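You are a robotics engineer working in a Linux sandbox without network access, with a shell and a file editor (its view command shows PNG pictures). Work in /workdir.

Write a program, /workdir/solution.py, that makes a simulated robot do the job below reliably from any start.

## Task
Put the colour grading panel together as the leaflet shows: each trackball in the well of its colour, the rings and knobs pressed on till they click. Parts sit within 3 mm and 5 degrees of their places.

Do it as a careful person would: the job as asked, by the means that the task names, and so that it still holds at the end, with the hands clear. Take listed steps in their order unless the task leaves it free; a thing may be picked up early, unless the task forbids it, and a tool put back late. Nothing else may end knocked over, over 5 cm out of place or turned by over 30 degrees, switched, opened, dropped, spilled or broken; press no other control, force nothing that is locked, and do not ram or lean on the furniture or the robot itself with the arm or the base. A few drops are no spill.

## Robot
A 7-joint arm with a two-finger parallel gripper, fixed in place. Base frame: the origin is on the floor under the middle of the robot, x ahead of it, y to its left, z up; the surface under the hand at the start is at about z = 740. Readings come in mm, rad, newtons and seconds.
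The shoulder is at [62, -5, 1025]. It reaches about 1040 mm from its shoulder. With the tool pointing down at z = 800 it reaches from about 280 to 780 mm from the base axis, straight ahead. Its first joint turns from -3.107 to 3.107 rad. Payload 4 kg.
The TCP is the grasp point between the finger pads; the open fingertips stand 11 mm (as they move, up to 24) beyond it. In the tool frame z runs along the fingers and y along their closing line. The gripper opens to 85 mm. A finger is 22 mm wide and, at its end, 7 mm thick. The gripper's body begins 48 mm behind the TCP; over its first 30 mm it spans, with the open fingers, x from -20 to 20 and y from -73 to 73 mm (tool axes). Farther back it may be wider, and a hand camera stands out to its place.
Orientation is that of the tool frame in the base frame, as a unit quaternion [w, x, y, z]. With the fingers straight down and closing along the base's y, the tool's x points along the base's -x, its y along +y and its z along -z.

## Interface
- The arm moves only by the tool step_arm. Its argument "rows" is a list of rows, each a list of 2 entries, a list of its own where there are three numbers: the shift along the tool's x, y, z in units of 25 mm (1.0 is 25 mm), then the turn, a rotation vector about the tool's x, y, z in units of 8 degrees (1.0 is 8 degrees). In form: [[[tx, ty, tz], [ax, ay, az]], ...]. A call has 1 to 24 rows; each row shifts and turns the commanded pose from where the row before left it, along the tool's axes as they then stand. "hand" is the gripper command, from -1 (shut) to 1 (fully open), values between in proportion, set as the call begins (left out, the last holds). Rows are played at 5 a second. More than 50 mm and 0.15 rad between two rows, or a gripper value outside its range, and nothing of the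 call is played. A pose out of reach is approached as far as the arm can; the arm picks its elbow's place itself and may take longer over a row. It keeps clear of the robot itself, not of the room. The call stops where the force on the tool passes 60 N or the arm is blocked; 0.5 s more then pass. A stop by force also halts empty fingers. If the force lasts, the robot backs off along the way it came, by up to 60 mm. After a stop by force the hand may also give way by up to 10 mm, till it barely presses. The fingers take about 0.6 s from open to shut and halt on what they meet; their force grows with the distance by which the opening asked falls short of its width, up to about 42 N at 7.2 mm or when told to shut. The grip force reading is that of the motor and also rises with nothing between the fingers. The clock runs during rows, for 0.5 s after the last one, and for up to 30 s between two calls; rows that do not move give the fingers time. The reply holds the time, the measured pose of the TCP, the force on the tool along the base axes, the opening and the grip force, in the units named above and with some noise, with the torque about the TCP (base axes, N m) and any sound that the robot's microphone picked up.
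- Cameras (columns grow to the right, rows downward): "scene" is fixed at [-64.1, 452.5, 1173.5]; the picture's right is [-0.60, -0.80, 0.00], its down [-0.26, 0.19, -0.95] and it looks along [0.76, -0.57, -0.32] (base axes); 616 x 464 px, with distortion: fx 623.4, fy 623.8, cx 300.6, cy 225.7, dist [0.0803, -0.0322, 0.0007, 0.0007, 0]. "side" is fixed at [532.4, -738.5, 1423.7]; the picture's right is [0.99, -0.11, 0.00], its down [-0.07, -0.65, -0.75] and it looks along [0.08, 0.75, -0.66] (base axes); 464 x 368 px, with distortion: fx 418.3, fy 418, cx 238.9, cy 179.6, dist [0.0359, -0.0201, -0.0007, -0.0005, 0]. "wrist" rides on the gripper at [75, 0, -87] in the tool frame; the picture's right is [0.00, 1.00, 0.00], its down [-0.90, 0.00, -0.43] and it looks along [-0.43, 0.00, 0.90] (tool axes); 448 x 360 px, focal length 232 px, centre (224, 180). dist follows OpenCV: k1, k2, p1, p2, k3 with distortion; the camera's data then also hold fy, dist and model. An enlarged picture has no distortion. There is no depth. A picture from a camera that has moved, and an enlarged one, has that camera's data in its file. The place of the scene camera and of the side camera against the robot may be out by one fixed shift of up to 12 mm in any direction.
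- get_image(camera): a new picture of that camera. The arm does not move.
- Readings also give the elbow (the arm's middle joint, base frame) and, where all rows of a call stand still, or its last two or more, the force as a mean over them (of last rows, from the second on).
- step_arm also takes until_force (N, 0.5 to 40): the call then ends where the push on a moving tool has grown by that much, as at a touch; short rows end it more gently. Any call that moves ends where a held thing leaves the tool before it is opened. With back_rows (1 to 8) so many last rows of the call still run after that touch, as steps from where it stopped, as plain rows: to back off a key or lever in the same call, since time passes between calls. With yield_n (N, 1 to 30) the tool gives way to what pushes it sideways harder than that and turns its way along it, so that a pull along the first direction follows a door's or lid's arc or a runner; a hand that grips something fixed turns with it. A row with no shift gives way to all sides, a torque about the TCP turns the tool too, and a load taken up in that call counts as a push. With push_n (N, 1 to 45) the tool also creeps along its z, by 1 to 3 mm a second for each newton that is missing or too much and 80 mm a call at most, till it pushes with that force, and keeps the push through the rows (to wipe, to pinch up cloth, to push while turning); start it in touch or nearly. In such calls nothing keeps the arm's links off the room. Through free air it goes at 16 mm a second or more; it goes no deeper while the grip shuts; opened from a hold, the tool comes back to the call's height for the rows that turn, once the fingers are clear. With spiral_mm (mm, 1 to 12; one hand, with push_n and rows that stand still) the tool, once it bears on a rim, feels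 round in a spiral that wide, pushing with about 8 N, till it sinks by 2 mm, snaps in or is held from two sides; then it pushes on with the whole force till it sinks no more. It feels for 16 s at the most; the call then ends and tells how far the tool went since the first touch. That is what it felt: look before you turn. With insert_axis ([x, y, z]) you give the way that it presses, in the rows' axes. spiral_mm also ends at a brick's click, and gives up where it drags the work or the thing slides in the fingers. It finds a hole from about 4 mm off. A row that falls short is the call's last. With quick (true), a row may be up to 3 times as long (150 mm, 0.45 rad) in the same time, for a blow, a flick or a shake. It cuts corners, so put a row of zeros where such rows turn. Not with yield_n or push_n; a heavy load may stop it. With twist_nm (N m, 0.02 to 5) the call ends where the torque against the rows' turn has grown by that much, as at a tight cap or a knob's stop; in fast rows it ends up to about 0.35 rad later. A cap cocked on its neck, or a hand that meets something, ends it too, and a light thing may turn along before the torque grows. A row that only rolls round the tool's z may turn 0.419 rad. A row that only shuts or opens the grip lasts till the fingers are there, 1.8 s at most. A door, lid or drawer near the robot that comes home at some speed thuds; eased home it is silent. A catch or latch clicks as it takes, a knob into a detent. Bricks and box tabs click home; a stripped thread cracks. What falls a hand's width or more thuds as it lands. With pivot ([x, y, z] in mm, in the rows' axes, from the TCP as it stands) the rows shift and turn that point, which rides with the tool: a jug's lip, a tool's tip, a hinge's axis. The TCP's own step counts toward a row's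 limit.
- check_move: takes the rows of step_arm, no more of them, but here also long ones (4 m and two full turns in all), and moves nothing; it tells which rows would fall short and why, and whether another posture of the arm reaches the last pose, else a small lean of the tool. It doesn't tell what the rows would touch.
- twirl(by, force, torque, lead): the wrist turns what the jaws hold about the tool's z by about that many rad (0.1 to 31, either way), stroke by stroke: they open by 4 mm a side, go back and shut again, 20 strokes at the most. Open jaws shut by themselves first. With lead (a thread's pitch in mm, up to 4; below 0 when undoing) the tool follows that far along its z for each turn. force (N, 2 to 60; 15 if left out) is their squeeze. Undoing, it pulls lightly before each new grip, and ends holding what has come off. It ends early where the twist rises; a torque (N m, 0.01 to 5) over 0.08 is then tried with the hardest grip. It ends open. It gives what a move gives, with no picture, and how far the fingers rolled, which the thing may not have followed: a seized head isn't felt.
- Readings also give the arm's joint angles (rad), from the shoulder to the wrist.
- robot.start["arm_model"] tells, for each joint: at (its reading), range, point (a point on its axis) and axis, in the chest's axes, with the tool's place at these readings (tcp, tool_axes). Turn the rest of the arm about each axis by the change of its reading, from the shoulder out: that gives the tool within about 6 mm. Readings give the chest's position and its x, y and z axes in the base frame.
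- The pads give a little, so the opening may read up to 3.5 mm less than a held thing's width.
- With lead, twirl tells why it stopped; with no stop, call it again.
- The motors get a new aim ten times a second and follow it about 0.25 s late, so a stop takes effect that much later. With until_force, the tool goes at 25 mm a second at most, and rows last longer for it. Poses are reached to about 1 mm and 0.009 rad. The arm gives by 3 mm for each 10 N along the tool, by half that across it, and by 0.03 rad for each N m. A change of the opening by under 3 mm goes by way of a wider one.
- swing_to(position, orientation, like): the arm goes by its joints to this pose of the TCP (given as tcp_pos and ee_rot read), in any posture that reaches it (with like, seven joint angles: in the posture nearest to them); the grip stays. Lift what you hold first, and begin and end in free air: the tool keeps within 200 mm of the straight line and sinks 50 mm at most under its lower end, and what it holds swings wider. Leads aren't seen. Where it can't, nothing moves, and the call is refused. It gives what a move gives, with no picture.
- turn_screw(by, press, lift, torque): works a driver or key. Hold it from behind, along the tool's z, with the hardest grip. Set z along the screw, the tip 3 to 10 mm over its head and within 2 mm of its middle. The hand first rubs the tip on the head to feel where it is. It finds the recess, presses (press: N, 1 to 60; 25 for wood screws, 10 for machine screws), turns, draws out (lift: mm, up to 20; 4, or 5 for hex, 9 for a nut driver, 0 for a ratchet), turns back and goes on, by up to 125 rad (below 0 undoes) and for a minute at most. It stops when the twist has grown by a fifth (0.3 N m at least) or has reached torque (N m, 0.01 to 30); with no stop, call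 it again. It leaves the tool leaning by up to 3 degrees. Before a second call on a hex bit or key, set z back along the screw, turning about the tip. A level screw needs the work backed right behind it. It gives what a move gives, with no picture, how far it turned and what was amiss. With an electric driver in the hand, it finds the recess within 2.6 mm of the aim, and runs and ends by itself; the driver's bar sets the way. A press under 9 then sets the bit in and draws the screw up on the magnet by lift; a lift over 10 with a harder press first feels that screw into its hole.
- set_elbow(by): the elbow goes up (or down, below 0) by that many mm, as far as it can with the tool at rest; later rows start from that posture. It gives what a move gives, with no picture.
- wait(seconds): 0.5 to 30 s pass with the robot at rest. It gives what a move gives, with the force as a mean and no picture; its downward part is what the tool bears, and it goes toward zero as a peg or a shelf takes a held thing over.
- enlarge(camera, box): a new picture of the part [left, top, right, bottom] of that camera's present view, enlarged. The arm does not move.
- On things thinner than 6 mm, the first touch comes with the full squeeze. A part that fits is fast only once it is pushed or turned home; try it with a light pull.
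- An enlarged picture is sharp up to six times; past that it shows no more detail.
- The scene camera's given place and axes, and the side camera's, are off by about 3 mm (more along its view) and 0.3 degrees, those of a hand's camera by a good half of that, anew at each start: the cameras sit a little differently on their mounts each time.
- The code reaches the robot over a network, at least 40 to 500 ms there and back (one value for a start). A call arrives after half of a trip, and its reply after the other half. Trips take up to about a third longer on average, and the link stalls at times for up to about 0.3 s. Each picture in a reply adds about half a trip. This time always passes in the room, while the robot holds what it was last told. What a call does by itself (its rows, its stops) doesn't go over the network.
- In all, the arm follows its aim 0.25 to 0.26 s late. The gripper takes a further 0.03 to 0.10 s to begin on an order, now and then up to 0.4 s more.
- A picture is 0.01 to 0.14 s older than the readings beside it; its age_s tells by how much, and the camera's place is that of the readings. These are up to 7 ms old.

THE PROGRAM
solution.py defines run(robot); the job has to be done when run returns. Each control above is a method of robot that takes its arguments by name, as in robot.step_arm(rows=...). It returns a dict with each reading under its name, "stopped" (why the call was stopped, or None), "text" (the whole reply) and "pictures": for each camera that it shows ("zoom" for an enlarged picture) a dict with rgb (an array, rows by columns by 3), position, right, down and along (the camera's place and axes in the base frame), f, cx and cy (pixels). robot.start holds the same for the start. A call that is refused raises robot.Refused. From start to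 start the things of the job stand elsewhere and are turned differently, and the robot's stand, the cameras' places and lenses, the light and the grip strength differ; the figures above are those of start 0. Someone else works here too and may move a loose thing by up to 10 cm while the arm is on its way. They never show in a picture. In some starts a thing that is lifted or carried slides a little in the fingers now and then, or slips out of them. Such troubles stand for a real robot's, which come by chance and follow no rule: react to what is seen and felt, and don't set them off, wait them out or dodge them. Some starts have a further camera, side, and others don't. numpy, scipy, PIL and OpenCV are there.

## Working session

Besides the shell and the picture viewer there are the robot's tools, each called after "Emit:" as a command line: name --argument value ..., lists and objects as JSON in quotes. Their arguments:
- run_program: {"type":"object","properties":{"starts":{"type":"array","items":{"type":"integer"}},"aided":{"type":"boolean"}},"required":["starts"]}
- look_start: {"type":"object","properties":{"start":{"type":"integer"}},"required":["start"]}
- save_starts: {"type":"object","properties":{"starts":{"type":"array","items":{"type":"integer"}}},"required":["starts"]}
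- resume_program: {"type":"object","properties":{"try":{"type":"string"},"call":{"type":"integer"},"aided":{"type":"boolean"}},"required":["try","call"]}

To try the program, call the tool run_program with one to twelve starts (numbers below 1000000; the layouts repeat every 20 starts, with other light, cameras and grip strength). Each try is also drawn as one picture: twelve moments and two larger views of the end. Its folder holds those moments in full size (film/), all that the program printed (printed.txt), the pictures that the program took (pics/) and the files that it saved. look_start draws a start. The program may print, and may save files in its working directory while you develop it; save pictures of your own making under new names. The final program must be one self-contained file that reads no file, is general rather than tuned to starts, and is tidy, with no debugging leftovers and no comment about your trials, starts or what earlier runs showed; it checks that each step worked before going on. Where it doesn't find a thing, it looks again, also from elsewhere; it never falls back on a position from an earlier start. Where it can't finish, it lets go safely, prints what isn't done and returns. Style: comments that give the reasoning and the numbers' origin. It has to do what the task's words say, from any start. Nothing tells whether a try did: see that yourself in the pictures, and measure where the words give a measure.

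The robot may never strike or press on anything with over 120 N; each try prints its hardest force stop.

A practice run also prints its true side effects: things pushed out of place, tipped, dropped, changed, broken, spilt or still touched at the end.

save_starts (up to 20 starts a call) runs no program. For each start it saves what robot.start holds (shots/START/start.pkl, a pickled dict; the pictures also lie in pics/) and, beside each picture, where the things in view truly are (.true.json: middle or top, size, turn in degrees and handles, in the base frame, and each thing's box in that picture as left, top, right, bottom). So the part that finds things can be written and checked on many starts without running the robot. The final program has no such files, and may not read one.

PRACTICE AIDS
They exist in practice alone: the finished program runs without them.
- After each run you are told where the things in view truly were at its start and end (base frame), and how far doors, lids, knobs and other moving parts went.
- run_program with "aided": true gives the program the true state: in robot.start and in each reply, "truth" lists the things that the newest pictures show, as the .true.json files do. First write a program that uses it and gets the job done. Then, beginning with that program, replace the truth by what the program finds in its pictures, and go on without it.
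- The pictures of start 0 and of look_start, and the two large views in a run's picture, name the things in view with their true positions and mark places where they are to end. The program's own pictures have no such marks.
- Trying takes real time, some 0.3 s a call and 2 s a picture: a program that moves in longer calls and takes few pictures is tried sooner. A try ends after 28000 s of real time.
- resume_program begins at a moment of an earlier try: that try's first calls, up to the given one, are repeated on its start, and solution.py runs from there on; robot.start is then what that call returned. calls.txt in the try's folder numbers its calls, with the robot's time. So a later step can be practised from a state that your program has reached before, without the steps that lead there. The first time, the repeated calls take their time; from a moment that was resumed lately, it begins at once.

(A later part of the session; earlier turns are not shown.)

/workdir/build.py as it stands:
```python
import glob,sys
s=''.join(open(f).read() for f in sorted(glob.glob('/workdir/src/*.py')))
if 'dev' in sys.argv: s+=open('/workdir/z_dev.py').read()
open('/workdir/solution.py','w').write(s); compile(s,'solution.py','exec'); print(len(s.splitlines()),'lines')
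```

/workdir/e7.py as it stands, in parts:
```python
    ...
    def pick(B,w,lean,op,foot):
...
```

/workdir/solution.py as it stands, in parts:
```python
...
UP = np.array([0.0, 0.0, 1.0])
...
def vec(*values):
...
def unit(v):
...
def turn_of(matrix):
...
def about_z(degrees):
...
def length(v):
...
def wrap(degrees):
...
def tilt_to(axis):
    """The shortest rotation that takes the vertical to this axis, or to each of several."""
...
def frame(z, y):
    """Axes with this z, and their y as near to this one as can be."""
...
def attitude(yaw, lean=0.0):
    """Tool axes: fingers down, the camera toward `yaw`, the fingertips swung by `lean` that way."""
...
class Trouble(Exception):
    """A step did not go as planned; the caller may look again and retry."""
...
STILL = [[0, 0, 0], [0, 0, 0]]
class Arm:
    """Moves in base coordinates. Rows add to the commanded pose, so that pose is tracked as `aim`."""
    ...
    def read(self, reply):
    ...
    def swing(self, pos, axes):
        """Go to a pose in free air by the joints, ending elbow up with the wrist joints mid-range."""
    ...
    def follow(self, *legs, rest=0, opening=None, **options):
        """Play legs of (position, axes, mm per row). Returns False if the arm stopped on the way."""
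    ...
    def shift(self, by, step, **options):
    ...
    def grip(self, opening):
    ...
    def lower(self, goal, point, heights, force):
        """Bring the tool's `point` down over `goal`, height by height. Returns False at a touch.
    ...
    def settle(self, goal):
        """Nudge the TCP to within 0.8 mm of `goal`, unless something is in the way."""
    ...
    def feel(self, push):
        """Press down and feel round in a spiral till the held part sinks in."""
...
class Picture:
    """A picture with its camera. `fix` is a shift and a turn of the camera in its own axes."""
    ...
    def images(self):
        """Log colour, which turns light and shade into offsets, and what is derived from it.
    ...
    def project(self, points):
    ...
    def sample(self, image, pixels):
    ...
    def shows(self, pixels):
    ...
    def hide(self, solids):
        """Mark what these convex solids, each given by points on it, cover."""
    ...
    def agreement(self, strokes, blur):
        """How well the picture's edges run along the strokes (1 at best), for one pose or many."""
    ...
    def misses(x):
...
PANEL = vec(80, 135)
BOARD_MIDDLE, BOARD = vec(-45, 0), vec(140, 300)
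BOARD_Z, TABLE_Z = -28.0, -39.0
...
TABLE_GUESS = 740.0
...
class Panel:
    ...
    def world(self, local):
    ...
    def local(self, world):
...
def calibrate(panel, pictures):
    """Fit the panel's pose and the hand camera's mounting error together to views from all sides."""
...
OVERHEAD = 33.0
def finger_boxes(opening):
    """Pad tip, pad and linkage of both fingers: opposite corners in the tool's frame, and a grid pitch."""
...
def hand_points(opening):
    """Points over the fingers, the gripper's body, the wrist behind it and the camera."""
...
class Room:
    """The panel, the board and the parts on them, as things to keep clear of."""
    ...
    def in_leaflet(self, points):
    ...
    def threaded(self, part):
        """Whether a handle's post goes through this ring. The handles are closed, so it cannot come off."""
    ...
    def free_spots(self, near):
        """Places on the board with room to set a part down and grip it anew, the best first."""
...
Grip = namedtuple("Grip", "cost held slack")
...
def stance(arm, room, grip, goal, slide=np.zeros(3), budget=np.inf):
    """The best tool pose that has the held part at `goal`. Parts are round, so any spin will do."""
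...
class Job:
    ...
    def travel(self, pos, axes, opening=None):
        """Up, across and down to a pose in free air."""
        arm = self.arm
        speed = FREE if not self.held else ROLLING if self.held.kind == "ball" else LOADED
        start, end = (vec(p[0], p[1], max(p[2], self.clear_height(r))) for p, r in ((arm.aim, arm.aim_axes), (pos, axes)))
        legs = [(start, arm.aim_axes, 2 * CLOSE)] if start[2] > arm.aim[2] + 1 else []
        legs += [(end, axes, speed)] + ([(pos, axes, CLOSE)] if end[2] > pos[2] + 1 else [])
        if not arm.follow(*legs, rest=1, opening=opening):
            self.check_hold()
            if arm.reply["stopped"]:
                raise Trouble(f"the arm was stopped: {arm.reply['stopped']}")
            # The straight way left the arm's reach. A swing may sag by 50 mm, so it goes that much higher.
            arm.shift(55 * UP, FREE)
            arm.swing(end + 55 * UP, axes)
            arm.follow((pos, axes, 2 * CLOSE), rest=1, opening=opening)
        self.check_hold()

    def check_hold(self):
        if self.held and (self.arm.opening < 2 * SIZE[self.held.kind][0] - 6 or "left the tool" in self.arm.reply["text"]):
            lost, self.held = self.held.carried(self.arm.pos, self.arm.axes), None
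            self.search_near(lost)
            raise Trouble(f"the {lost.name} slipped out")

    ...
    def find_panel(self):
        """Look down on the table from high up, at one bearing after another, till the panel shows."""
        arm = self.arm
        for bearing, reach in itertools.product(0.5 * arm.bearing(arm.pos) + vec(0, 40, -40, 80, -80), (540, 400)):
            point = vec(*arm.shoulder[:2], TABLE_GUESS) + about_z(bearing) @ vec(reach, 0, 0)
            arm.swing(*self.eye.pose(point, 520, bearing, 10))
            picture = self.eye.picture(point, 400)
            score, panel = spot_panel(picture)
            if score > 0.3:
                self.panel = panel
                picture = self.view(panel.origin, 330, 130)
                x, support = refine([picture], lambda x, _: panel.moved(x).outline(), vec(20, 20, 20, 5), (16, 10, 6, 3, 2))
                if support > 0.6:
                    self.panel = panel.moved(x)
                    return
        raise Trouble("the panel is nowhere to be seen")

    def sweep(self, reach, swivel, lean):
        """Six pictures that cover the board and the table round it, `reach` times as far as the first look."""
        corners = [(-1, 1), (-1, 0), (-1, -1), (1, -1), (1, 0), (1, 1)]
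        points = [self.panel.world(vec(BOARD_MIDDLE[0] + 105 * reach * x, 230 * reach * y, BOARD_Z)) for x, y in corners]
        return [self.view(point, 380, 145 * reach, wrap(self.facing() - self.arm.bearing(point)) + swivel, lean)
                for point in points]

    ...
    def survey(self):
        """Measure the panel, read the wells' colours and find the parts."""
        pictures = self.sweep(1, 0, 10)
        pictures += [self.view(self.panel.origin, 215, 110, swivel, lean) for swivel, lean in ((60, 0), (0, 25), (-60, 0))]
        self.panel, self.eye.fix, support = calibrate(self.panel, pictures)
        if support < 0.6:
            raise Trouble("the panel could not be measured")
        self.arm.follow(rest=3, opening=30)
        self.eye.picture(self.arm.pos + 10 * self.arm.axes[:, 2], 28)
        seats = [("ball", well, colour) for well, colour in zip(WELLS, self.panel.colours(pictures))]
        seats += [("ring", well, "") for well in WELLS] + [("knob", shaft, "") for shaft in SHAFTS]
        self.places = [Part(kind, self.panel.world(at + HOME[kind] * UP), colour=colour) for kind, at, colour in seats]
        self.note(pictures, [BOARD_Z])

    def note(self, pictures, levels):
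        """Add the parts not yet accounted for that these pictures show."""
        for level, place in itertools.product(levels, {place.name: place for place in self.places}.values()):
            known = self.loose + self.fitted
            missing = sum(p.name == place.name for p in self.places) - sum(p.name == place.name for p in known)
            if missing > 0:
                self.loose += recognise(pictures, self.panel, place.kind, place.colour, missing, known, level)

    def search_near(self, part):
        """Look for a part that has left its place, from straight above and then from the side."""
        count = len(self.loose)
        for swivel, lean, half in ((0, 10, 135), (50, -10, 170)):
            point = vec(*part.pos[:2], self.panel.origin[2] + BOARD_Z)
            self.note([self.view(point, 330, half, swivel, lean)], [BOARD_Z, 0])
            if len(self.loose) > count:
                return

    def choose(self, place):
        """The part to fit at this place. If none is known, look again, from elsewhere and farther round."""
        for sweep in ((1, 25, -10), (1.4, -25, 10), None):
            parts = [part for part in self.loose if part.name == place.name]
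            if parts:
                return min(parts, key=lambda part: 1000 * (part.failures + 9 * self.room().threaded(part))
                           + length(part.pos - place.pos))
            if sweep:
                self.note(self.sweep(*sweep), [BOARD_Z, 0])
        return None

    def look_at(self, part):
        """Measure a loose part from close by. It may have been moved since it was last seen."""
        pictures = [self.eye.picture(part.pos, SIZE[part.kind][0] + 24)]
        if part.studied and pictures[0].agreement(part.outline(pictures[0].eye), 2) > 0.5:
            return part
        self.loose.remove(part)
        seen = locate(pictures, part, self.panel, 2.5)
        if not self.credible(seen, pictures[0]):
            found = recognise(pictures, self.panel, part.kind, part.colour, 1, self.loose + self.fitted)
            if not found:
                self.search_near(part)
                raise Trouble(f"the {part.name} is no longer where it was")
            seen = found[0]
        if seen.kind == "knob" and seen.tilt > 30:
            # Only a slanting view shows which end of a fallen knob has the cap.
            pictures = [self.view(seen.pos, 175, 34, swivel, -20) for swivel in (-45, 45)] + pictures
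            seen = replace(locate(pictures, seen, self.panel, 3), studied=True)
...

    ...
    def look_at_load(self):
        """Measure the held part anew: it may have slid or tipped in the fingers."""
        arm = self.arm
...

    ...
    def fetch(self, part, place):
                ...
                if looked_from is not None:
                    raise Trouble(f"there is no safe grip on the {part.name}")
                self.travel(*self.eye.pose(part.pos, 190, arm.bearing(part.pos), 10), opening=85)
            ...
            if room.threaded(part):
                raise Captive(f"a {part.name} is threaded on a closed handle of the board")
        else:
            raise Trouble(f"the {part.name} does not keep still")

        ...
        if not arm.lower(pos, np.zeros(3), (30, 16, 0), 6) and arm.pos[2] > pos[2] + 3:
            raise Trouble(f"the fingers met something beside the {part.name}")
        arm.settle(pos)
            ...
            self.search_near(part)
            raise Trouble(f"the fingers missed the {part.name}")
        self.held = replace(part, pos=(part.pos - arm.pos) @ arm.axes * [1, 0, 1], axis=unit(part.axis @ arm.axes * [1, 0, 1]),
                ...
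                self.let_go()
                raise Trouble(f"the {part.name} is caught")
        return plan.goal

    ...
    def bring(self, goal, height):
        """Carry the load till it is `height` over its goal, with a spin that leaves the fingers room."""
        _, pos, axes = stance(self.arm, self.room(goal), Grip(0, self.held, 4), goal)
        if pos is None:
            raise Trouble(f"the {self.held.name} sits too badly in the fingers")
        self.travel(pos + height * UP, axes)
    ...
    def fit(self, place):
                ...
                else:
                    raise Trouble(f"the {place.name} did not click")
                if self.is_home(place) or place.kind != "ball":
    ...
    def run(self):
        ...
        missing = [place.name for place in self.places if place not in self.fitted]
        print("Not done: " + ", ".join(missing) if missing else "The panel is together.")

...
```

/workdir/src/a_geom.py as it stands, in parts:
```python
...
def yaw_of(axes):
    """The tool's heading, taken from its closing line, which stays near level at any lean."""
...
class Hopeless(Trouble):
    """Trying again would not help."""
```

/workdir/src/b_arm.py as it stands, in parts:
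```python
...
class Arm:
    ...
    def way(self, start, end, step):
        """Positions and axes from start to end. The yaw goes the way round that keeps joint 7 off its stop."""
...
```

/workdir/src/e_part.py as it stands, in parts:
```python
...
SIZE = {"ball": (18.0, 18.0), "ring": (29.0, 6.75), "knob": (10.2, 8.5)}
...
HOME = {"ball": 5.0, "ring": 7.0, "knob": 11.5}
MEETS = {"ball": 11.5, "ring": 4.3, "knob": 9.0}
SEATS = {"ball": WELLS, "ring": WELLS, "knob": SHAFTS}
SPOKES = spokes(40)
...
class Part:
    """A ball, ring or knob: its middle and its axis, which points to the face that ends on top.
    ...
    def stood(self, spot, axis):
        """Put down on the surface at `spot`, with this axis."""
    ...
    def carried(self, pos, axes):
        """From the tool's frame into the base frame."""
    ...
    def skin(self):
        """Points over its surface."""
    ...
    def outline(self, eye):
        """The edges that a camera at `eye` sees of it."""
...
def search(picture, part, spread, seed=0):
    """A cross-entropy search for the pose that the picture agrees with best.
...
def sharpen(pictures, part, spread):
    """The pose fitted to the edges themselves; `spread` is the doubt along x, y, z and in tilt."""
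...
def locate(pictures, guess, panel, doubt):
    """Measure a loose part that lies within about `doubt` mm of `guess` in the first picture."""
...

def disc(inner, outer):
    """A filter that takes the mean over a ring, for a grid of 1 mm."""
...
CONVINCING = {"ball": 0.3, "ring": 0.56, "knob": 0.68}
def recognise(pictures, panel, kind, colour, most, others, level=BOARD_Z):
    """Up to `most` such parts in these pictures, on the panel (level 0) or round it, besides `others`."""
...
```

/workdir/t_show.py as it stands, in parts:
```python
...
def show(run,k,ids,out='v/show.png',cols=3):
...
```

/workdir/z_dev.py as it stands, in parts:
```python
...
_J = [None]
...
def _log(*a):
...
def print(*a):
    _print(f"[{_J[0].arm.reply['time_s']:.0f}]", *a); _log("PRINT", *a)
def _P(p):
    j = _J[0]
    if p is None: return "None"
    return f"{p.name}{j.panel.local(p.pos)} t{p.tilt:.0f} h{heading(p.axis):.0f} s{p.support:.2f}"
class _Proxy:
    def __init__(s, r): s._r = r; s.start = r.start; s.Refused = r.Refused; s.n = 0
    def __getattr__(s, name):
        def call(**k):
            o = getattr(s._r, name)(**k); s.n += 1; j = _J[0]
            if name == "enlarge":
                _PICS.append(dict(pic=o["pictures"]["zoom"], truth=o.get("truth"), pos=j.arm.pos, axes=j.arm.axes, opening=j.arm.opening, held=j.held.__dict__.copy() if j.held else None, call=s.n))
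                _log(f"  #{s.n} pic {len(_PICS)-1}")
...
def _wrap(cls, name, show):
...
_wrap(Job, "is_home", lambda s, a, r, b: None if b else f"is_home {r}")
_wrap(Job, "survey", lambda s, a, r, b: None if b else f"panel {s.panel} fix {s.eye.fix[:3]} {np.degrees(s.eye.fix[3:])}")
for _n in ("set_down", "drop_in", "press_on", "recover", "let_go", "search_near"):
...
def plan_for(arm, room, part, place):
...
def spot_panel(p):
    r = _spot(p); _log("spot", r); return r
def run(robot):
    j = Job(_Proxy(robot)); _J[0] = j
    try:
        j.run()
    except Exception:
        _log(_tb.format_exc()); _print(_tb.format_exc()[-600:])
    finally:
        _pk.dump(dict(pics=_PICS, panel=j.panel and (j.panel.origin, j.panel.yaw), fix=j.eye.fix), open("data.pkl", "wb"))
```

```bash
cd /workdir && cat > src/g_eye.py <<'E'


# ---------------------------------------------------------------- looking

class Eye:
    """The hand camera: where to put it, and what to enlarge."""

    def __init__(self, robot, arm):
        self.robot, self.arm = robot, arm
        self.fix, self.offset = np.zeros(6), np.zeros(3)
        self.first = Picture(robot.start["pictures"]["wrist"], self.fix)
        self.place = arm.axes.T @ (self.first.eye - arm.pos)
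        self.axes = arm.axes.T @ self.first.axes

    def align(self, pictures, poses):
        """Take out the level offset between the camera's given places and the tool's.

        The camera is rigid on the hand, so what does not turn with the tool is a fault of the readings.
        """
        terms = np.vstack([np.hstack([axes, np.eye(3)[:, :2]]) for _, axes in poses])
        given = np.concatenate([picture.data["position"] - pos for picture, (pos, _) in zip(pictures, poses)])
        self.offset = vec(*np.linalg.lstsq(terms, given, rcond=None)[0][3:], 0)
        for picture in pictures:
            picture.data["position"] = picture.data["position"] - self.offset

    def pose(self, point, distance, yaw, lean):
        """A tool pose in easy reach, near this yaw and lean, that has `point` in view past the fingers."""
        ray = vec(-np.sin(0.2), 0, np.cos(0.2))
        poses = [(point - axes @ (distance * ray + self.place), axes, abs(dy) / 2 + abs(other - lean))
                 for dy in (0, -25, 25) for other in range(-30, 46, 5) for axes in [attitude(yaw + dy, other)]]
        return max(poses, key=lambda pose: 100 * min(self.arm.ease(*pose[:2]), 0.7) - pose[2])[:2]

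    def picture(self, point, half):
        """An enlarged picture that shows at least `half` mm round `point`."""
        arm, data, size = self.arm, self.first.data, self.first.size
        seen = (point - arm.pos - arm.axes @ self.place) @ arm.axes @ self.axes
        depth = max(seen[2], 1)
        # The enlargement is sharp up to six times, so the box spans a sixth of the picture at least.
        box = np.round(size / 2 * np.clip(2 * half * data["f"] / depth / size[1], 1 / 6, 1))
        middle = np.round(np.clip(data["f"] * seen[:2] / depth + [data["cx"], data["cy"]], box, size - box))
        reply = self.robot.enlarge(camera="wrist", box=[int(v) for v in (*(middle - box), *(middle + box))])
        zoom = reply["pictures"]["zoom"]
        picture = Picture({**zoom, "position": zoom["position"] - self.offset}, self.fix)
        picture.hide([arm.pos + np.array(list(itertools.product(*zip(low, high)))) @ arm.axes.T
                      for low, high, _ in finger_boxes(arm.opening + 1)])
        return picture
E
cat > src/h_job.py <<'E'


# ---------------------------------------------------------------- the job

# Speeds in mm per row. A ball that slips out keeps its speed and rolls on, so loads go slowly.
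FREE, LOADED, ROLLING, CLOSE = 40, 24, 12, 9


class Job:
    def __init__(self, robot):
        self.arm = Arm(robot)
        self.eye = Eye(robot, self.arm)
        self.panel = None
        self.held = None
        self.places, self.fitted, self.loose = [], [], []

    def room(self, *without):
        """The obstacles, leaving out what lies at these parts: the part itself, or the ball inside a ring."""
        return Room(self.panel, [part for part in self.loose + self.fitted
                                 if all(length(part.pos - other.pos) > 15 for other in without)])

    def load(self):
        """The held part in the base frame."""
        return self.held.carried(self.arm.pos, self.arm.axes)

    # ------------------------------------------------------------ moving about

    def raised(self, pos, axes):
        """This pose, lifted if need be till the hand and its load pass over everything."""
        points = np.vstack([hand_points(20), self.held.skin()]) if self.held else hand_points(20)
        return vec(*pos[:2], max(pos[2], self.panel.origin[2] + OVERHEAD - (points @ axes[2]).min())), axes

    def detour(self, start, end):
        """A pose to pass through where the straight way would leave the arm's reach."""
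        arm, room = self.arm, self.room()

        def ease(*poses):
            return min(arm.ease(*arm.way(a, b, FREE)).min() for a, b in zip(poses, poses[1:]))

        def merit(via):
            pos, axes = via
            return (min(ease(start, via, end), 0.3) - 0.001 * length(pos - middle)
                    - 0.1 * room.in_leaflet(pos + hand_points(20) @ axes.T).max())

        if ease(start, end) > min(arm.ease(*start), arm.ease(*end), 0.05) - 0.05:
            return []
        middle = (start[0] + end[0]) / 2
        outward = unit((middle - arm.shoulder) * [1, 1, 0])
        attitudes = [attitude(yaw_of(axes), lean) for _, axes in (start, end) for lean in (0, 25)] + [start[1], end[1]]
        return [max((self.raised(middle + out * outward + up * UP, axes)
                     for out in (0, -70, 70, 140) for up in (0, 70) for axes in attitudes), key=merit)]

    def travel(self, pos, axes, opening=None):
        """Up, across and down to a pose in free air."""
        arm = self.arm
        speed = FREE if not self.held else ROLLING if self.held.kind == "ball" else LOADED
        start, end = self.raised(arm.aim, arm.aim_axes), self.raised(pos, axes)
        legs = [(*start, 2 * CLOSE)] if start[0][2] > arm.aim[2] + 1 else []
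        legs += [(*pose, speed) for pose in (*self.detour(start, end), end)]
        legs += [(pos, axes, CLOSE)] if end[0][2] > pos[2] + 1 else []
        arrived = arm.follow(*legs, rest=1, opening=opening)
        if not arrived and not arm.reply["stopped"]:
            # The posture has run into a joint's limit. A swing may sag by 50 mm, so it goes that much higher.
            arm.shift(55 * UP, speed)
            arm.swing(end[0] + 55 * UP, axes)
            arrived = arm.follow((pos, axes, CLOSE), rest=1, opening=opening)
        self.check_hold()
        if not arrived:
            raise Trouble(f"the arm did not get there ({arm.reply['stopped'] or 'out of reach'})")

    def rise(self):
        self.arm.follow((*self.raised(self.arm.aim, self.arm.aim_axes), CLOSE), rest=1)

    def check_hold(self):
        if self.held and (self.arm.opening < 2 * SIZE[self.held.kind][0] - 6 or "left the tool" in self.arm.reply["text"]):
            lost, self.held = self.load(), None
            self.search_near(lost)
            raise Trouble(f"the {lost.name} slipped out")

    def view(self, point, distance, half, swivel=0, lean=10):
        self.travel(*self.eye.pose(point, distance, self.arm.bearing(point) + swivel, lean), opening=85)
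        return self.eye.picture(point, half)

    # ------------------------------------------------------------ finding things

    def find_panel(self):
        """Look down on the table from high up, at one bearing after another, till the panel shows."""
        arm, first = self.arm, self.panel and self.panel.first
        ahead = arm.bearing(first.origin) if first else 0.5 * arm.bearing(arm.pos)
        for bearing, reach in itertools.product(ahead + vec(0, 40, -40, 80, -80), (540, 400)):
            point = vec(*arm.shoulder[:2], TABLE_GUESS) + about_z(bearing) @ vec(reach, 0, 0)
            arm.swing(*self.eye.pose(point, 520, bearing, 10))
            score, panel = spot_panel(self.eye.picture(point, 400))
            if score > 0.3:
                if first:
                    panel = Panel(vec(*panel.origin[:2], first.origin[2]), panel.yaw, first)
                self.move_panel(panel)
                if self.check_panel(self.view(panel.origin, 330, 130), 12):
                    return
        raise Hopeless("the panel is nowhere to be seen")

    def move_panel(self, panel):
        for place in self.places:
            place.pos = panel.world(self.panel.local(place.pos))
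        self.panel = panel

    def check_panel(self, picture, doubt):
        """Follow the panel by this picture. Returns False if it is not within about `doubt` mm of where it was."""
        picture.hide([part.skin() for part in self.fitted + ([self.load()] if self.held else [])])
        panel, support = track(self.panel, picture, doubt)
        if support > 0.55:
            self.move_panel(panel)
        return support > 0.55

    def sweep(self, reach, swivel, lean):
        """Six pictures that cover the board and the table round it, `reach` times as far as the first look."""
        board, bearing = self.panel.board, self.arm.bearing
        across = min((board.yaw, board.yaw + 180), key=lambda yaw: abs(wrap(yaw - bearing(board.origin))))
        for x, y in ((-1, 1), (-1, 0), (-1, -1), (1, -1), (1, 0), (1, 1)):
            point = board.world(vec(BOARD_MIDDLE[0] + 105 * reach * x, 230 * reach * y, BOARD_Z))
            yield self.view(point, 380, 145 * reach, wrap(across - bearing(point)) + swivel, lean)

    def survey(self):
        """Measure the panel and the camera's errors, read the wells' colours and find the parts."""
        close = (self.view(self.panel.origin, 215, 110, swivel, lean) for swivel, lean in ((60, 0), (0, 25), (-60, 0)))
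        pictures, poses = zip(*((picture, (self.arm.pos, self.arm.axes))
                                for picture in itertools.chain(self.sweep(1, 0, 10), close)))
        self.eye.align(pictures, poses)
        panel, self.eye.fix, support = calibrate(self.panel, pictures)
        if support < 0.6:
            raise Hopeless("the panel could not be measured")
        self.panel = replace(panel, first=panel)
        colours = {"ball": self.panel.colours(pictures), "ring": [""] * 3, "knob": [""] * 4}
        self.places = [Part(kind, self.panel.world(seat + HOME[kind] * UP), colour=colour)
                       for kind in ("ball", "ring", "knob") for seat, colour in zip(SEATS[kind], colours[kind])]
        self.note(pictures, [BOARD_Z])

    def note(self, pictures, levels):
        """Add the parts not yet accounted for that these pictures show."""
        for level, place in itertools.product(levels, {place.name: place for place in self.places}.values()):
            known = self.loose + self.fitted
            missing = sum(p.name == place.name for p in self.places) - sum(p.name == place.name for p in known)
            if missing > 0:
                self.loose += recognise(pictures, self.panel, place.kind, place.colour, missing, known, level)

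    def search_near(self, part):
        """Look for a part that has left its place, from straight above and then from the side."""
        count = len(self.loose)
        for swivel, lean, half in ((0, 10, 135), (50, -10, 170)):
            point = vec(*part.pos[:2], self.panel.origin[2] + BOARD_Z)
            self.note([self.view(point, 330, half, swivel, lean)], [BOARD_Z, 0])
            if len(self.loose) > count:
                return

    def choose(self, place):
        """The part to fit at this place. If none is known, look again, from elsewhere and farther round."""
        def rank(part):
            # What has fallen on the panel goes first, as it may be in the way of the others.
            off_panel = (np.abs(self.panel.local(part.pos)[:2]) > PANEL).any()
            return self.room().threaded(part), off_panel, part.failures, length(part.pos - place.pos)

        for sweep in ((1, 25, -10), (1.4, -25, 10), None):
            parts = [part for part in self.loose if part.name == place.name]
            if parts:
                return min(parts, key=rank)
            if sweep:
                self.note(list(self.sweep(*sweep)), [BOARD_Z, 0])
        raise Hopeless(f"no {place.name} is to be seen")

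    def look_at(self, part):
        """Measure a loose part from close by. It may have been moved since it was last seen."""
        pictures = [self.eye.picture(part.pos, SIZE[part.kind][0] + 24)]
        if part.studied and pictures[0].agreement(part.outline(pictures[0].eye), 2) > 0.5:
            return part
        self.loose.remove(part)
        seen = locate(pictures, part, self.panel, 2.5)
        if not (coloured(pictures[0], seen) and seen.support > max(CONVINCING[part.kind] - 0.08, 0.35)):
            found = [other for level in (BOARD_Z, 0) for other in
                     recognise(pictures, self.panel, part.kind, part.colour, 1, self.loose + self.fitted, level)]
            if not found:
                self.search_near(part)
                raise Trouble(f"the {part.name} is no longer where it was")
            seen = found[0]
        if seen.kind == "knob" and seen.tilt > 30:
            # Only a slanting view shows which end of a fallen knob has the cap.
            pictures = [self.view(seen.pos, 175, 34, swivel, -20) for swivel in (-45, 45)] + pictures
            seen = locate(pictures, seen, self.panel, 3)
        self.loose.append(replace(seen, failures=part.failures, studied=len(pictures) > 1))
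        return self.loose[-1]

    def look_at_load(self):
        """Measure the held part anew: it may have slid or tipped in the fingers."""
        arm, expected = self.arm, self.load()
        picture = self.eye.picture(expected.pos, SIZE[expected.kind][0] + 12)
        tried = [sharpen([picture], search(picture, expected, spread, seed), (3, 3, 3, 0.2))
                 for seed, spread in enumerate([(1, 1, 0.03), (2.5, 2.5, 0.1), (4, 4, 0.25)])]
        seen = max(tried, key=lambda part: part.support + picture.agreement(part.outline(picture.eye), 1.5))
        if seen.support > 0.3:
            self.held = replace(seen, pos=(seen.pos - arm.pos) @ arm.axes, axis=seen.axis @ arm.axes)

    def is_home(self, place):
        """Whether a picture from here shows the part within the 3 mm and 5 degrees that the job allows."""
        picture = self.eye.picture(place.pos, SIZE[place.kind][0] + 22)
        if place.kind == "ball":
            # The well centres a ball, so it is enough that its colour shows there.
            return coloured(picture, place)
        seen = sharpen([picture], place, (2, 2, 0.3, 0.05))
        return seen.support > 0.45 and length(seen.pos - place.pos) < 3 and seen.tilt < 5

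    # ------------------------------------------------------------ handling

    def approach(self, part, place):
        """Plan a grip, go over the part and look again, till it is seen where the plan has it."""
        arm, seen_from_here = self.arm, False
        goal = replace(place, pos=place.pos + MEETS["ball"] * UP) if place.kind == "ball" else place
        for _ in range(6):
            room = self.room(part, place)
            if room.threaded(part) and seen_from_here:
                raise Hopeless(f"a {part.name} is threaded on a closed handle of the board")
            unsure = room.threaded(part) or part.tilt > 50 and not seen_from_here
            plan = None if unsure else plan_for(arm, room, part, goal)
            if plan and plan.grip:
                pose = self.raised(plan.pick.pos + 30 * UP, plan.pick.axes)
                if length(pose[0] - arm.aim) > 4 or length(turn_of(arm.aim_axes.T @ pose[1])) > 0.1:
                    self.travel(*pose, opening=2 * (SIZE[part.kind][0] + plan.grip.slack))
                if seen_from_here and not part.studied:
                    return part, plan
            elif seen_from_here:
                part.failures += 1
                raise Trouble(f"there is no safe grip on the {part.name}")
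            else:
                self.travel(*self.eye.pose(part.pos, 190, arm.bearing(part.pos), 10), opening=85)
            seen = self.look_at(part)
            if seen is part and plan and plan.grip:
                return part, plan
            part, seen_from_here = seen, seen.studied or length(seen.pos - part.pos) < 4
        raise Trouble(f"the {part.name} does not keep still")

    def pick_up(self, part, plan):
        arm, (_, pos, axes), width = self.arm, plan.pick, 2 * SIZE[part.kind][0]
        part.failures += 1
        arm.follow((pos + 42 * UP, axes, 2 * CLOSE), opening=width + 2 * plan.grip.slack)
        if not arm.lower(pos, np.zeros(3), (30, 16, 0), 6) and arm.pos[2] > pos[2] + 3:
            part.studied = False
            raise Trouble(f"the fingers met something beside the {part.name}")
        arm.settle(pos)
        self.loose.remove(part)
        arm.grip(0)
        if abs(arm.opening - width) > 3.5:
            arm.grip(max(arm.opening, width) + 2 * plan.grip.slack)
            self.search_near(part)
            raise Trouble(f"the fingers missed the {part.name}")
        # The pads centre the part between them and square it to their faces.
        self.held = replace(part, pos=(part.pos - arm.pos) @ arm.axes * [1, 0, 1],
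                            axis=unit(part.axis @ arm.axes * [1, 0, 1]), studied=False)
        # Lift lightly at first: a part that is caught somewhere must not be torn loose.
        for move in (plan.slide + UP, 24 * UP) if plan.slide.any() else (6 * UP,):
            if not arm.shift(move, 5, until_force=12):
                self.check_hold()
                self.let_go()
                raise Trouble(f"the {part.name} is caught")

    def bring(self, goal, height):
        """Carry the load till it is `height` over its goal, with a spin that leaves the fingers room."""
        # If the part has slid up in the fingers, the pose for a goal a little higher has to do.
        for spare in (0, 3, 6):
            _, pos, axes = stance(self.arm, self.room(goal), Grip(0, self.held, 4), replace(goal, pos=goal.pos + spare * UP))
            if pos is not None:
                return self.travel(pos + (height - spare) * UP, axes)
        raise Trouble(f"the {self.held.name} sits too badly in the fingers")

    def bring_to_seat(self, place, height):
        """Carry the load over its place, then measure both the panel and the load from there."""
        self.bring(place, height)
        if not self.check_panel(self.eye.picture(self.panel.origin, 150), 5):
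            raise Trouble("the panel is no longer where it was")
        self.look_at_load()

    def let_go(self):
        part = self.load()
        self.arm.grip(2 * SIZE[part.kind][0] + 9)
        self.held = None
        self.loose.append(part)
        self.rise()
        return part

    def set_down(self, goal):
        self.bring(goal, 10)
        self.arm.shift(-14 * UP, 2, until_force=2.5)
        self.check_hold()
        part = self.let_go()
        if part.tilt < 45:
            part.axis = UP.copy()
        part.pos[2] = self.panel.origin[2] + BOARD_Z + part.depth

    def drop_in(self, place):
        """Lower the held ball till the fingertips touch the collar, and let it drop the rest of the way."""
        self.bring_to_seat(replace(place, pos=place.pos + MEETS["ball"] * UP), 8)
        self.arm.lower(place.pos, self.held.pos, (MEETS["ball"] + 2, 0), 3)
        self.check_hold()
        self.arm.shift(0.5 * UP, 1)
        part = self.let_go()
        if not self.is_home(place):
            raise Trouble(f"the {part.name} is not in its well")
        return part

    def press_on(self, place):
        """Press the held ring or knob on till it clicks: by sight first, and by feel if that misses."""
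        arm, meets = self.arm, MEETS[place.kind]
        for push in (12, 16, 22):
            clicks = arm.clicks
            self.bring_to_seat(place, 26)
            if self.load().tilt > 6:
                self.bring_to_seat(place, 26)
            axes = tilt_to(self.load().axis).T @ arm.aim_axes
            arm.follow((place.pos + (meets + 11) * UP - axes @ self.held.pos, axes, 5), until_force=6)
            arm.lower(place.pos, self.held.pos, (meets + 6, meets + 2, -6), 9)
            self.check_hold()
            if arm.clicks == clicks:
                if self.load().pos[2] > place.pos[2] + meets + 5:
                    raise Trouble(f"something is in the way of the {place.name}")
                arm.shift(2.5 * UP, 2)
                arm.feel(push)
            if arm.clicks > clicks and self.load().pos[2] < place.pos[2] + 3:
                # The arm gives 0.3 mm per newton: take the push off before the fingers open.
                arm.shift(0.3 * arm.force[2] * UP, 2)
                return self.let_go()
            self.check_hold()
            arm.shift((place.pos[2] + meets + 8 - self.load().pos[2]) * UP, 3, until_force=10)
        raise Trouble(f"the {place.name} did not click")

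    def put_aside(self):
        """Set the load down on a free spot, upright if that can be done, or else where the hand is."""
        load = self.load()
        for axis, spot in itertools.product((UP, load.axis), self.room().free_spots(load.pos)):
            try:
                return self.set_down(load.stood(spot, axis))
            except Trouble:
                if not self.held:
                    return
        self.arm.shift((self.panel.origin[2] + TABLE_Z - self.load().pos[2]) * UP, 5, until_force=2.5)
        self.let_go()

    def recover(self):
        """Get the hand empty and into free air, and make sure of the panel's place."""
        if self.held:
            self.put_aside()
        self.rise()
        if not self.check_panel(self.view(self.panel.origin, 330, 130), 12):
            self.find_panel()

    def fit(self, place):
        """Get one part to its place. A fallen knob takes up to four goes even if none fails."""
        upset = False
        for _ in range(12):
            try:
                if upset:
                    self.recover()
                upset = True
                part, plan = self.approach(self.choose(place), place)
                self.pick_up(part, plan)
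                if length((plan.goal.pos - place.pos)[:2]) < 1:
                    self.loose.remove(self.drop_in(place) if place.kind == "ball" else self.press_on(place))
                    self.fitted.append(place)
                    return
                self.set_down(plan.goal)
                upset = False
            except Hopeless as trouble:
                print(f"Giving up: {trouble}.")
                break
            except Trouble as trouble:
                print(f"Trying again: {trouble}.")
        if self.held:
            self.put_aside()

    def assemble(self):
        """Balls, then rings, then knobs, as on the leaflet; then a look at every place, with the hand clear."""
        self.find_panel()
        self.survey()
        for place in self.places:
            # A ring would shut its ball out, so it goes only on a well that is filled.
            if place.kind != "ring" or any(length(part.pos - place.pos) < 5 for part in self.fitted):
                self.fit(place)
        doubtful = self.fitted
        for swivel, lean in ((0, 10), (40, -10)):
            if doubtful:
                self.check_panel(self.view(self.panel.origin, 300, 130, swivel, lean), 5)
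                doubtful = [place for place in doubtful if not self.is_home(place)]
        return [place for place in self.places if place not in self.fitted or place in doubtful]


def run(robot):
    job = Job(robot)
    try:
        left = job.assemble()
        print("Not done: " + ", ".join(place.name for place in left) if left else "The panel is together.")
    except Trouble as trouble:
        print(f"Stopped, as {trouble}; {10 - len(job.fitted)} of the 10 parts are not fitted.")
E
python - <<'E'
def sub(f,a,b,n=1):
    s=open('/workdir/src/'+f).read()
    assert s.count(a)>=1,(f,a)
    open('/workdir/src/'+f,'w').write(s.replace(a,b))
sub('e_part.py','''def disc(inner, outer):''','''def coloured(picture, part):
    """Whether the picture shows a ball's colour over most of its middle. Other parts have none to check."""
    return not part.colour or np.median(picture.sample(picture.images[part.colour], picture.project(part.pos + 9 * SPOKES))) > 0.2


def disc(inner, outer):''')
s=open('/workdir/z_dev.py').read()
s=s.replace('''def run(robot):
    j = Job(_Proxy(robot)); _J[0] = j
    try:
        j.run()
''','''_track = track
def track(panel, picture, doubt):
    r = _track(panel, picture, doubt); _log(f"track {r[0].origin - panel.origin} {r[0].yaw - panel.yaw:.2f} s{r[1]:.2f}"); return r
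_wrap(Job, "detour", lambda s, a, r, b: f"detour {s.panel.local(r[0][0])}" if r else None)
_init = Job.__init__
def _new(self, robot):
    _J[0] = self; self.panel = self.held = None; _init(self, robot)
Job.__init__ = _new
_run = run
def run(robot):
    try:
        _run(_Proxy(robot))
''').replace('''    finally:
        _pk''','''    finally:
        j = _J[0]
        _pk''').replace('dict(pic=o["pictures"]["zoom"],','dict(pic={**o["pictures"]["zoom"], "position": o["pictures"]["zoom"]["position"] - j.eye.offset},')
s=s.replace('fix {s.eye.fix[:3]}','offset {s.eye.offset} fix {s.eye.fix[:3]}').replace('f"panel {s.panel} ','f"panel {s.panel.origin} {s.panel.yaw:.2f} ')
s=s.replace('''def _P(p):''','''FAULTS = False
def _P(p):''')
s=s.replace('''            o = getattr(s._r, name)(**k); s.n += 1; j = _J[0]
''','''            j = _J[0]
            if FAULTS and name == "step_arm" and j.held and len(k["rows"]) > 8 and set(k) == {"rows"} and _RNG.random() < FAULTS * 0.4 ** (j.held.failures - 1) and s.dropped.count(len(j.fitted)) < 1:
                n = int(_RNG.integers(1, len(k["rows"]) - 1)); s.dropped.append(len(j.fitted))
                o = s._r.step_arm(rows=k["rows"][:n]); _log(f"FAULT {j.held.name} at {j.panel.local(vec(*o['tcp_pos']))}")
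                s._r.step_arm(rows=k["rows"][n:n + 2], hand=float((j.arm.opening + 14) / 42.5 - 1))
                o = s._r.step_arm(rows=[STILL] * 2, hand=-1.0); o["stopped"] = "the held thing left the tool"; s.n += 3
            else:
                o = getattr(s._r, name)(**k); s.n += 1
''').replace("s.n = 0","s.n = 0; s.dropped = []; globals()['_RNG'] = np.random.default_rng(int(r.start['pictures']['wrist']['rgb'].sum()))")
open('/workdir/z_dev.py','w').write(s)
s=open('/workdir/build.py').read()
s=s.replace("open('/workdir/solution.py'","if 'faults' in sys.argv: s=s.replace('FAULTS = False','FAULTS = 0.6')\nopen('/workdir/solution.py'")
open('/workdir/build.py','w').write(s)
E
python build.py dev; python -m pyflakes solution.py 2>&1 | head
```

```text
1515 lines
python3.13: No module named pyflakes
```

```bash
cd /workdir && python - <<'E'
def sub(f,a,b,n=1):
    s=open('/workdir/src/'+f).read()
    assert s.count(a)>=1,(f,a)
    open('/workdir/src/'+f,'w').write(s.replace(a,b))
sub('h_job.py','''self.arm.lower(place.pos, self.held.pos, (MEETS["ball"] + 2, 0), 3)''','''self.arm.lower(place.pos + MEETS["ball"] * UP, self.held.pos, (2, -10), 3)''')
E
python build.py dev
```

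```text
1515 lines
```

Emit:
run_program --starts '[11,19]'

```text
start 11: the program ran to its end; ended at 427 s after 247 calls; force stops 0; side effects: none; picture: runs/014_start11/film.png
truly, at the start (base frame, mm): blue trackball middle [797.0, 206.0, 758.0], turned 175.0 degrees; green trackball middle [708.0, 299.0, 769.0], turned -99.0 degrees; red trackball middle [518.0, 310.0, 769.0], turned 65.0 degrees; trackball ring middle [546.0, -277.0, 756.0], turned 49.0 degrees; trackball ring middle [543.0, -175.0, 758.0], turned 45.0 degrees; trackball ring middle [723.0, -211.0, 758.0], turned -87.0 degrees; panel knob middle [507.0, 169.0, 760.0], turned -115.0 degrees; panel knob middle [465.0, 129.0, 749.0], turned 4.0 degrees; panel knob middle [480.0, -17.0, 749.0], turned -69.0 degrees; panel knob middle [472.0, 246.0, 750.0], turned -82.0 degrees; panel parts board middle [640.0, 30.0, 761.0], turned -90.0 degrees; grading panel middle [685.0, 30.0, 771.0], turned -90.0 degrees
truly, at the end (base frame, mm): blue trackball middle [654.0, 115.0, 784.0], turned -174.0 degrees; green trackball middle [655.0, 29.0, 784.0], turned -119.0 degrees; red trackball middle [655.0, -55.0, 784.0], turned 34.0 degrees; trackball ring middle [655.0, -55.0, 786.0], turned 111.0 degrees; trackball ring middle [655.0, 115.0, 786.0], turned 75.0 degrees; trackball ring middle [655.0, 30.0, 786.0], turned -67.0 degrees; panel knob middle [727.0, 135.0, 790.0], turned -125.0 degrees; panel knob middle [727.0, -5.0, 790.0], turned -14.0 degrees; panel knob middle [727.0, 65.0, 790.0], turned -60.0 degrees; panel knob middle [727.0, -75.0, 790.0], turned -3.0 degrees; grading panel middle [685.0, 30.0, 771.0], turned -90.0 degrees; panel parts board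 middle [640.0, 30.0, 761.0], turned -90.0 degrees; grading panel leaflet middle [975.0, -50.0, 873.0], turned -80.0 degrees
[422] The panel is together.

start 19: the program ran to its end; ended at 392 s after 253 calls; force stops 0; side effects: none; picture: runs/014_start19/film.png
truly, at the start (base frame, mm): blue trackball middle [713.0, 177.0, 769.0], turned -137.0 degrees; green trackball middle [806.0, 117.0, 758.0], turned 22.0 degrees; red trackball middle [513.0, 83.0, 769.0], turned 174.0 degrees; trackball ring middle [534.0, -354.0, 758.0], turned -27.0 degrees; trackball ring middle [717.0, -280.0, 758.0], turned 175.0 degrees; trackball ring middle [537.0, -160.0, 758.0], turned 54.0 degrees; panel knob middle [749.0, 135.0, 760.0], turned -136.0 degrees; panel knob middle [474.0, -31.0, 750.0], turned -82.0 degrees; panel knob middle [826.0, -2.0, 749.0], turned 104.0 degrees; panel knob middle [481.0, 131.0, 749.0], turned -115.0 degrees; panel parts board middle [640.0, -70.0, 761.0], turned -90.0 degrees; grading panel middle [685.0, -70.0, 771.0], turned -90.0 degrees
truly, at the end (base frame, mm): blue trackball middle [655.0, 15.0, 784.0], turned -145.0 degrees; green trackball middle [655.0, -70.0, 784.0], turned 12.0 degrees; red trackball middle [655.0, -155.0, 784.0], turned 143.0 degrees; trackball ring middle [655.0, -155.0, 786.0], turned 3.0 degrees; trackball ring middle [655.0, -70.0, 786.0], turned -175.0 degrees; trackball ring middle [655.0, 15.0, 786.0], turned 74.0 degrees; panel knob middle [727.0, 35.0, 790.0], turned -136.0 degrees; panel knob middle [727.0, -175.0, 790.0], turned 147.0 degrees; panel knob middle [727.0, -35.0, 790.0], turned 105.0 degrees; panel knob middle [727.0, -105.0, 790.0], turned -124.0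 degrees; grading panel middle [685.0, -70.0, 771.0], turned -90.0 degrees; panel parts board middle [640.0, -70.0, 761.0], turned -90.0 degrees; grading panel leaflet middle [963.0, -155.0, 873.0], turned -87.0 degrees
[390] The panel is together.
```

```bash
cd /workdir && grep -h -E "^(track|panel|detour|is_home|plan [1-9])" runs/014_start11/log.txt | cut -c1-180 | tr '\n' '|' ; echo; awk '/lean-?(9|8|6|5|4)[05]\.0/{c=32} c-->0' runs/014_start11/log.txt | cut -c1-170 | head -50; grep -h "^panel" runs/014_start19/log.txt; ls runs/014_start11/film
```

```text
track [-0.5  2.4  2.1] 0.10 s1.00|panel [685.1  29.8 779.9] -0.02 offset [-1.5 -0.1  0. ] fix [-0.5  2.6  2.1] [-0.1 -0.1  0.1]|plan 1.8 held[-3.   0.  17.1] lean20.0 roll0.0 s0.00 slack 7 slide [0. 0. 0.] pick [108.4 176.4  -3.9] goal blue ball[-30.   85.   16.5] t0 h0 s0.00 0.6s|plan 1.8 held[-3.   0.  17.1] lean20.0 roll0.0 s0.00 slack 7 slide [0. 0. 0.] pick [108.7 176.3  -3.9] goal blue ball[-30.   85.   16.5] t0 h0 s0.00 0.7s|track [-0.2  0.2  0. ] 0.02 s0.95|is_home True|plan 1.2 held[-3.   0.  14.6] lean10.0 roll0.0 s0.00 slack 7 slide [0. 0. 0.] pick [ 24.  269.4   4.9] goal green ball[-30.    0.   16.5] t0 h0 s0.00 0.7s|plan 1.2 held[-3.   0.  14.6] lean10.0 roll0.0 s0.00 slack 7 slide [0. 0. 0.] pick [ 23.8 269.3   4.9] goal green ball[-30.    0.   16.5] t0 h0 s0.00 0.5s|track [ 0.3 -0.2  0. ] -0.00 s1.00|is_home True|track [0.1 0.2 0. ] -0.05 s0.99|is_home True|track [-0.3 -0.   0. ] 0.05 s0.99|track [ 0.3 -0.2 -0. ] 0.01 s1.00|track [-0.4  0.1 -0. ] 0.01 s1.01|track [0.3 0.1 0. ] 0.02 s0.72|track [ 0.1 -0.3 -0. ] -0.03 s0.98|track [-0.1  0.5 -0. ] -0.09 s0.96|plan 2.3 held[ 3.   0.  20.9] lean-80.0 roll0.0 s0.00 slack 7 slide [0. 0. 0.] pick [-219.9  214.5   -8.7] goal knob[-135.2  125.6  -15.2] t35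 h0 s0.71 5.1s|track [ 0.2 -0.3  0. ] 0.00 s0.75|track [-0.2 -0.4  0. ] 0.08 s1.00|is_home True|is_home True|is_home True|is_home True|is_home True|is_home True|is_home True|is_home True|is_home True|is_home True|
plan 2.3 held[ 3.   0.  20.9] lean-80.0 roll0.0 s0.00 slack 7 slide [0. 0. 0.] pick [-219.9  214.5   -8.7] goal knob[-135.2  125.6  -15.2] t35 h0 s0.71 5.1s
  #202 t363 step_ 14 {'hand': -0.19} [-219.7  215.5   59.7] y7 l10 F[ 0.  -0.3  0. ] w34.8  
look_at knob[-213.3  215.3  -28.8] t90 h-173 s0.71
  #203 pic 45
 -> knob[-213.3  215.3  -28.8] t90 h-173 s0.71
  #204 t364 step_ 2 {'hand': -0.19} [-219.2  215.5   33.3] y7 l10 F[ 0.4 -0.5 -0.3] w35.1  
  #205 t366 step_ 3 {'until_force': 6} [-220.7  214.1   20.7] y7 l10 F[ 0.9  0.9 -0.5] w34.9  
  #206 t367 step_ 3 {'until_force': 6} [-219.5  215.2    7.7] y7 l10 F[ 0.4 -1.1 -0.6] w34.9  
  #207 t369 step_ 4 {'until_force': 6} [-220.4  214.2   -9. ] y7 l10 F[-0.3  0.1  0.2] w34.9  
  #208 t370 step_ 2 {'hand': -1.0} [-220.5  214.1   -9.2] y7 l10 F[-0.1  0.  -0.3] w20.2  
  #209 t371 step_ 2 {'until_force': 12} [-219.9  214.    -2.8] y7 l10 F[ 0.6 -0.2 -0.3] w20.2  
set_down
  #210 t377 step_ 24  [-133.2  137.6   28.7] y80 l45 F[ 1.1  0.1 -0.6] w20.2  
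  #211 t378 step_ 3  [-132.6  137.2   11.5] y80 l45 F[ 0.7  0.5 -0.8] w20.2  
  #212 t380 step_ 7 {'until_force': 2.5} [-132.8  137.9    0.8] y80 l45 F[-0.2  0.1  1.1] w20.2  stopped in row 7: the force on the tool changed by as much as was asked; 
let_go
  #213 t382 step_ 2 {'hand': -0.31} [-132.8  137.9    0.8] y80 l45 F[-0.4 -0.2  0. ] w29.3  
  #214 t384 step_ 8  [-133.3  138.9   57.2] y80 l45 F[ 0.  -0.7  0.8] w29.3  
plan 0.0 held[ 0.   0.  19.4] lean0.0 roll0.0 s0.00 slack 7 slide [0. 0. 0.] pick [-134.8  126.2   -0.1] goal knob[  42.  -105.    11.5] t0 h0 s0.00 0.4s
  #215 t388 step_ 15 {'hand': -0.19} [-135.3  125.8   58.6] y20 l0 F[ 0.2 -0.8  0. ] w34.3  
look_at knob[-134.8  126.2  -19.5] t0 h0 s0.71
  #216 pic 46
 -> knob[-133.9  132.7  -19.5] t0 h164 s0.99
plan 0.0 held[ 0.   0.  19.4] lean0.0 roll0.0 s0.00 slack 7 slide [0. 0. 0.] pick [-133.9  132.7   -0.1] goal knob[  42.  -105.    11.5] t0 h0 s0.00 0.2s
  #217 t391 step_ 2 {'hand': -0.19} [-134.3  132.1   57.5] y20 l0 F[0.3 0.9 0.4] w34.3  
look_at knob[-133.9  132.7  -19.5] t0 h164 s0.99
  #218 pic 47
 -> knob[-133.7  132.8  -19.5] t0 h174 s0.99
plan 0.0 held[ 0.   0.  19.4] lean0.0 roll0.0 s0.00 slack 7 slide [0. 0. 0.] pick [-133.7  132.8   -0.1] goal knob[  42.  -105.    11.5] t0 h0 s0.00 0.2s
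  #219 t395 step_ 1 {'hand': -0.19} [-134.7  131.9   42. ] y20 l0 F[ 0.7 -0.8 -0.2] w34.3  
  #220 t396 step_ 3 {'until_force': 6} [-133.7  132.2   29.6] y20 l0 F[ 0.  -0.7 -0.7] w34.3  
  #221 t398 step_ 3 {'until_force': 6} [-132.3  134.3   15.9] y20 l0 F[ 1.   0.2 -0.2] w34.3  
panel [684.8 -70.  778.7] 0.02 offset [-0.4 -1.1  0. ] fix [ 1.2  0.1 -1.3] [-0.1 -0.  -0.2]
00_0s.png
01_24s.png
02_70s.png
03_91s.png
04_110s.png
05_140s.png
06_168s.png
07_212s.png
08_250s.png
09_297s.png
10_371s.png
11_427s.png
```

View /workdir/runs/014_start11/film.png

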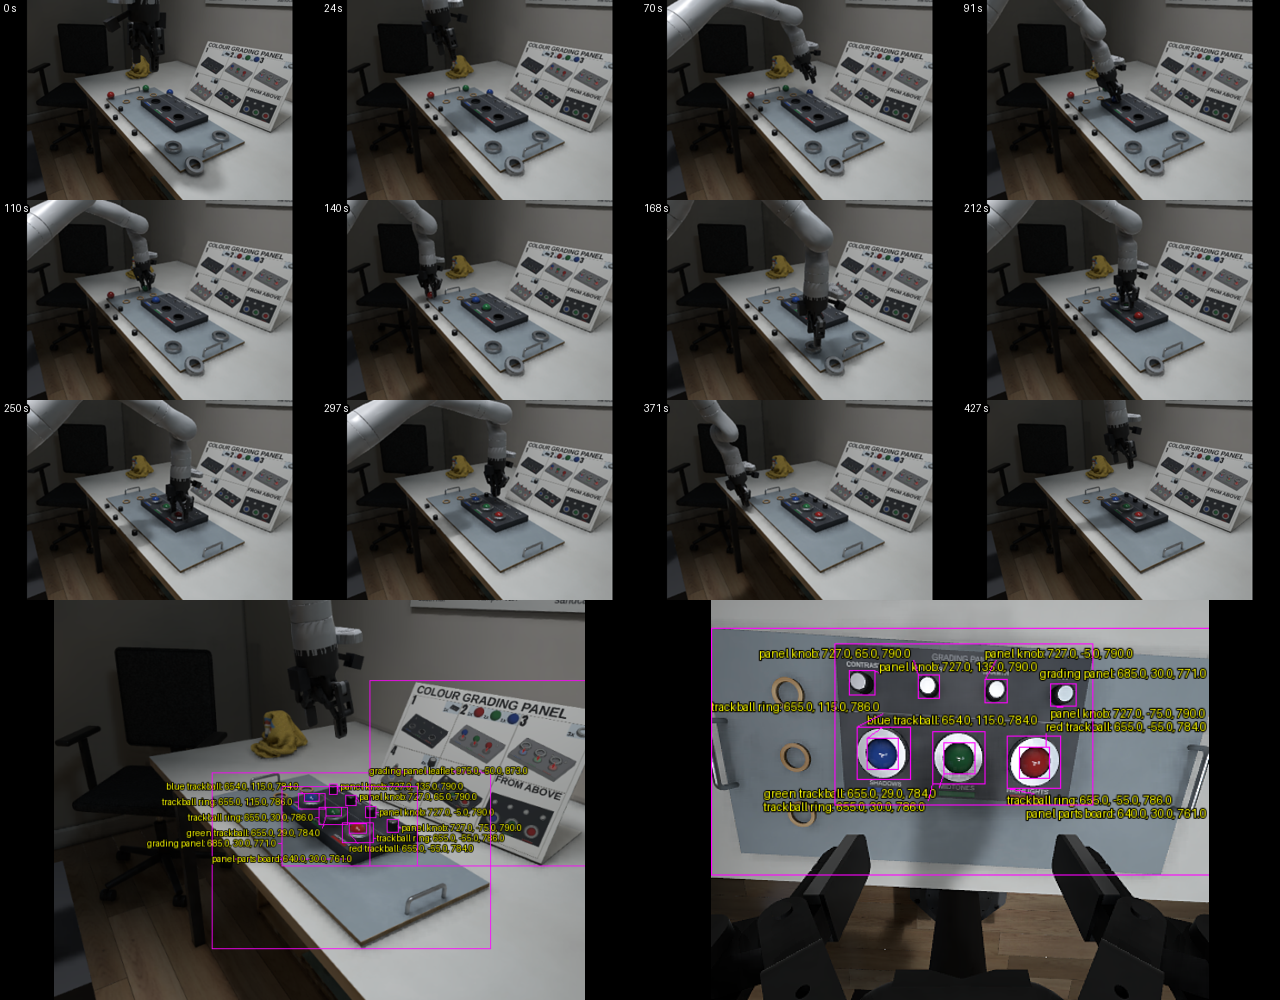

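```bash
cd /workdir && cp solution.py v/good_014.py && python build.py dev faults
```

```text
1515 lines
```

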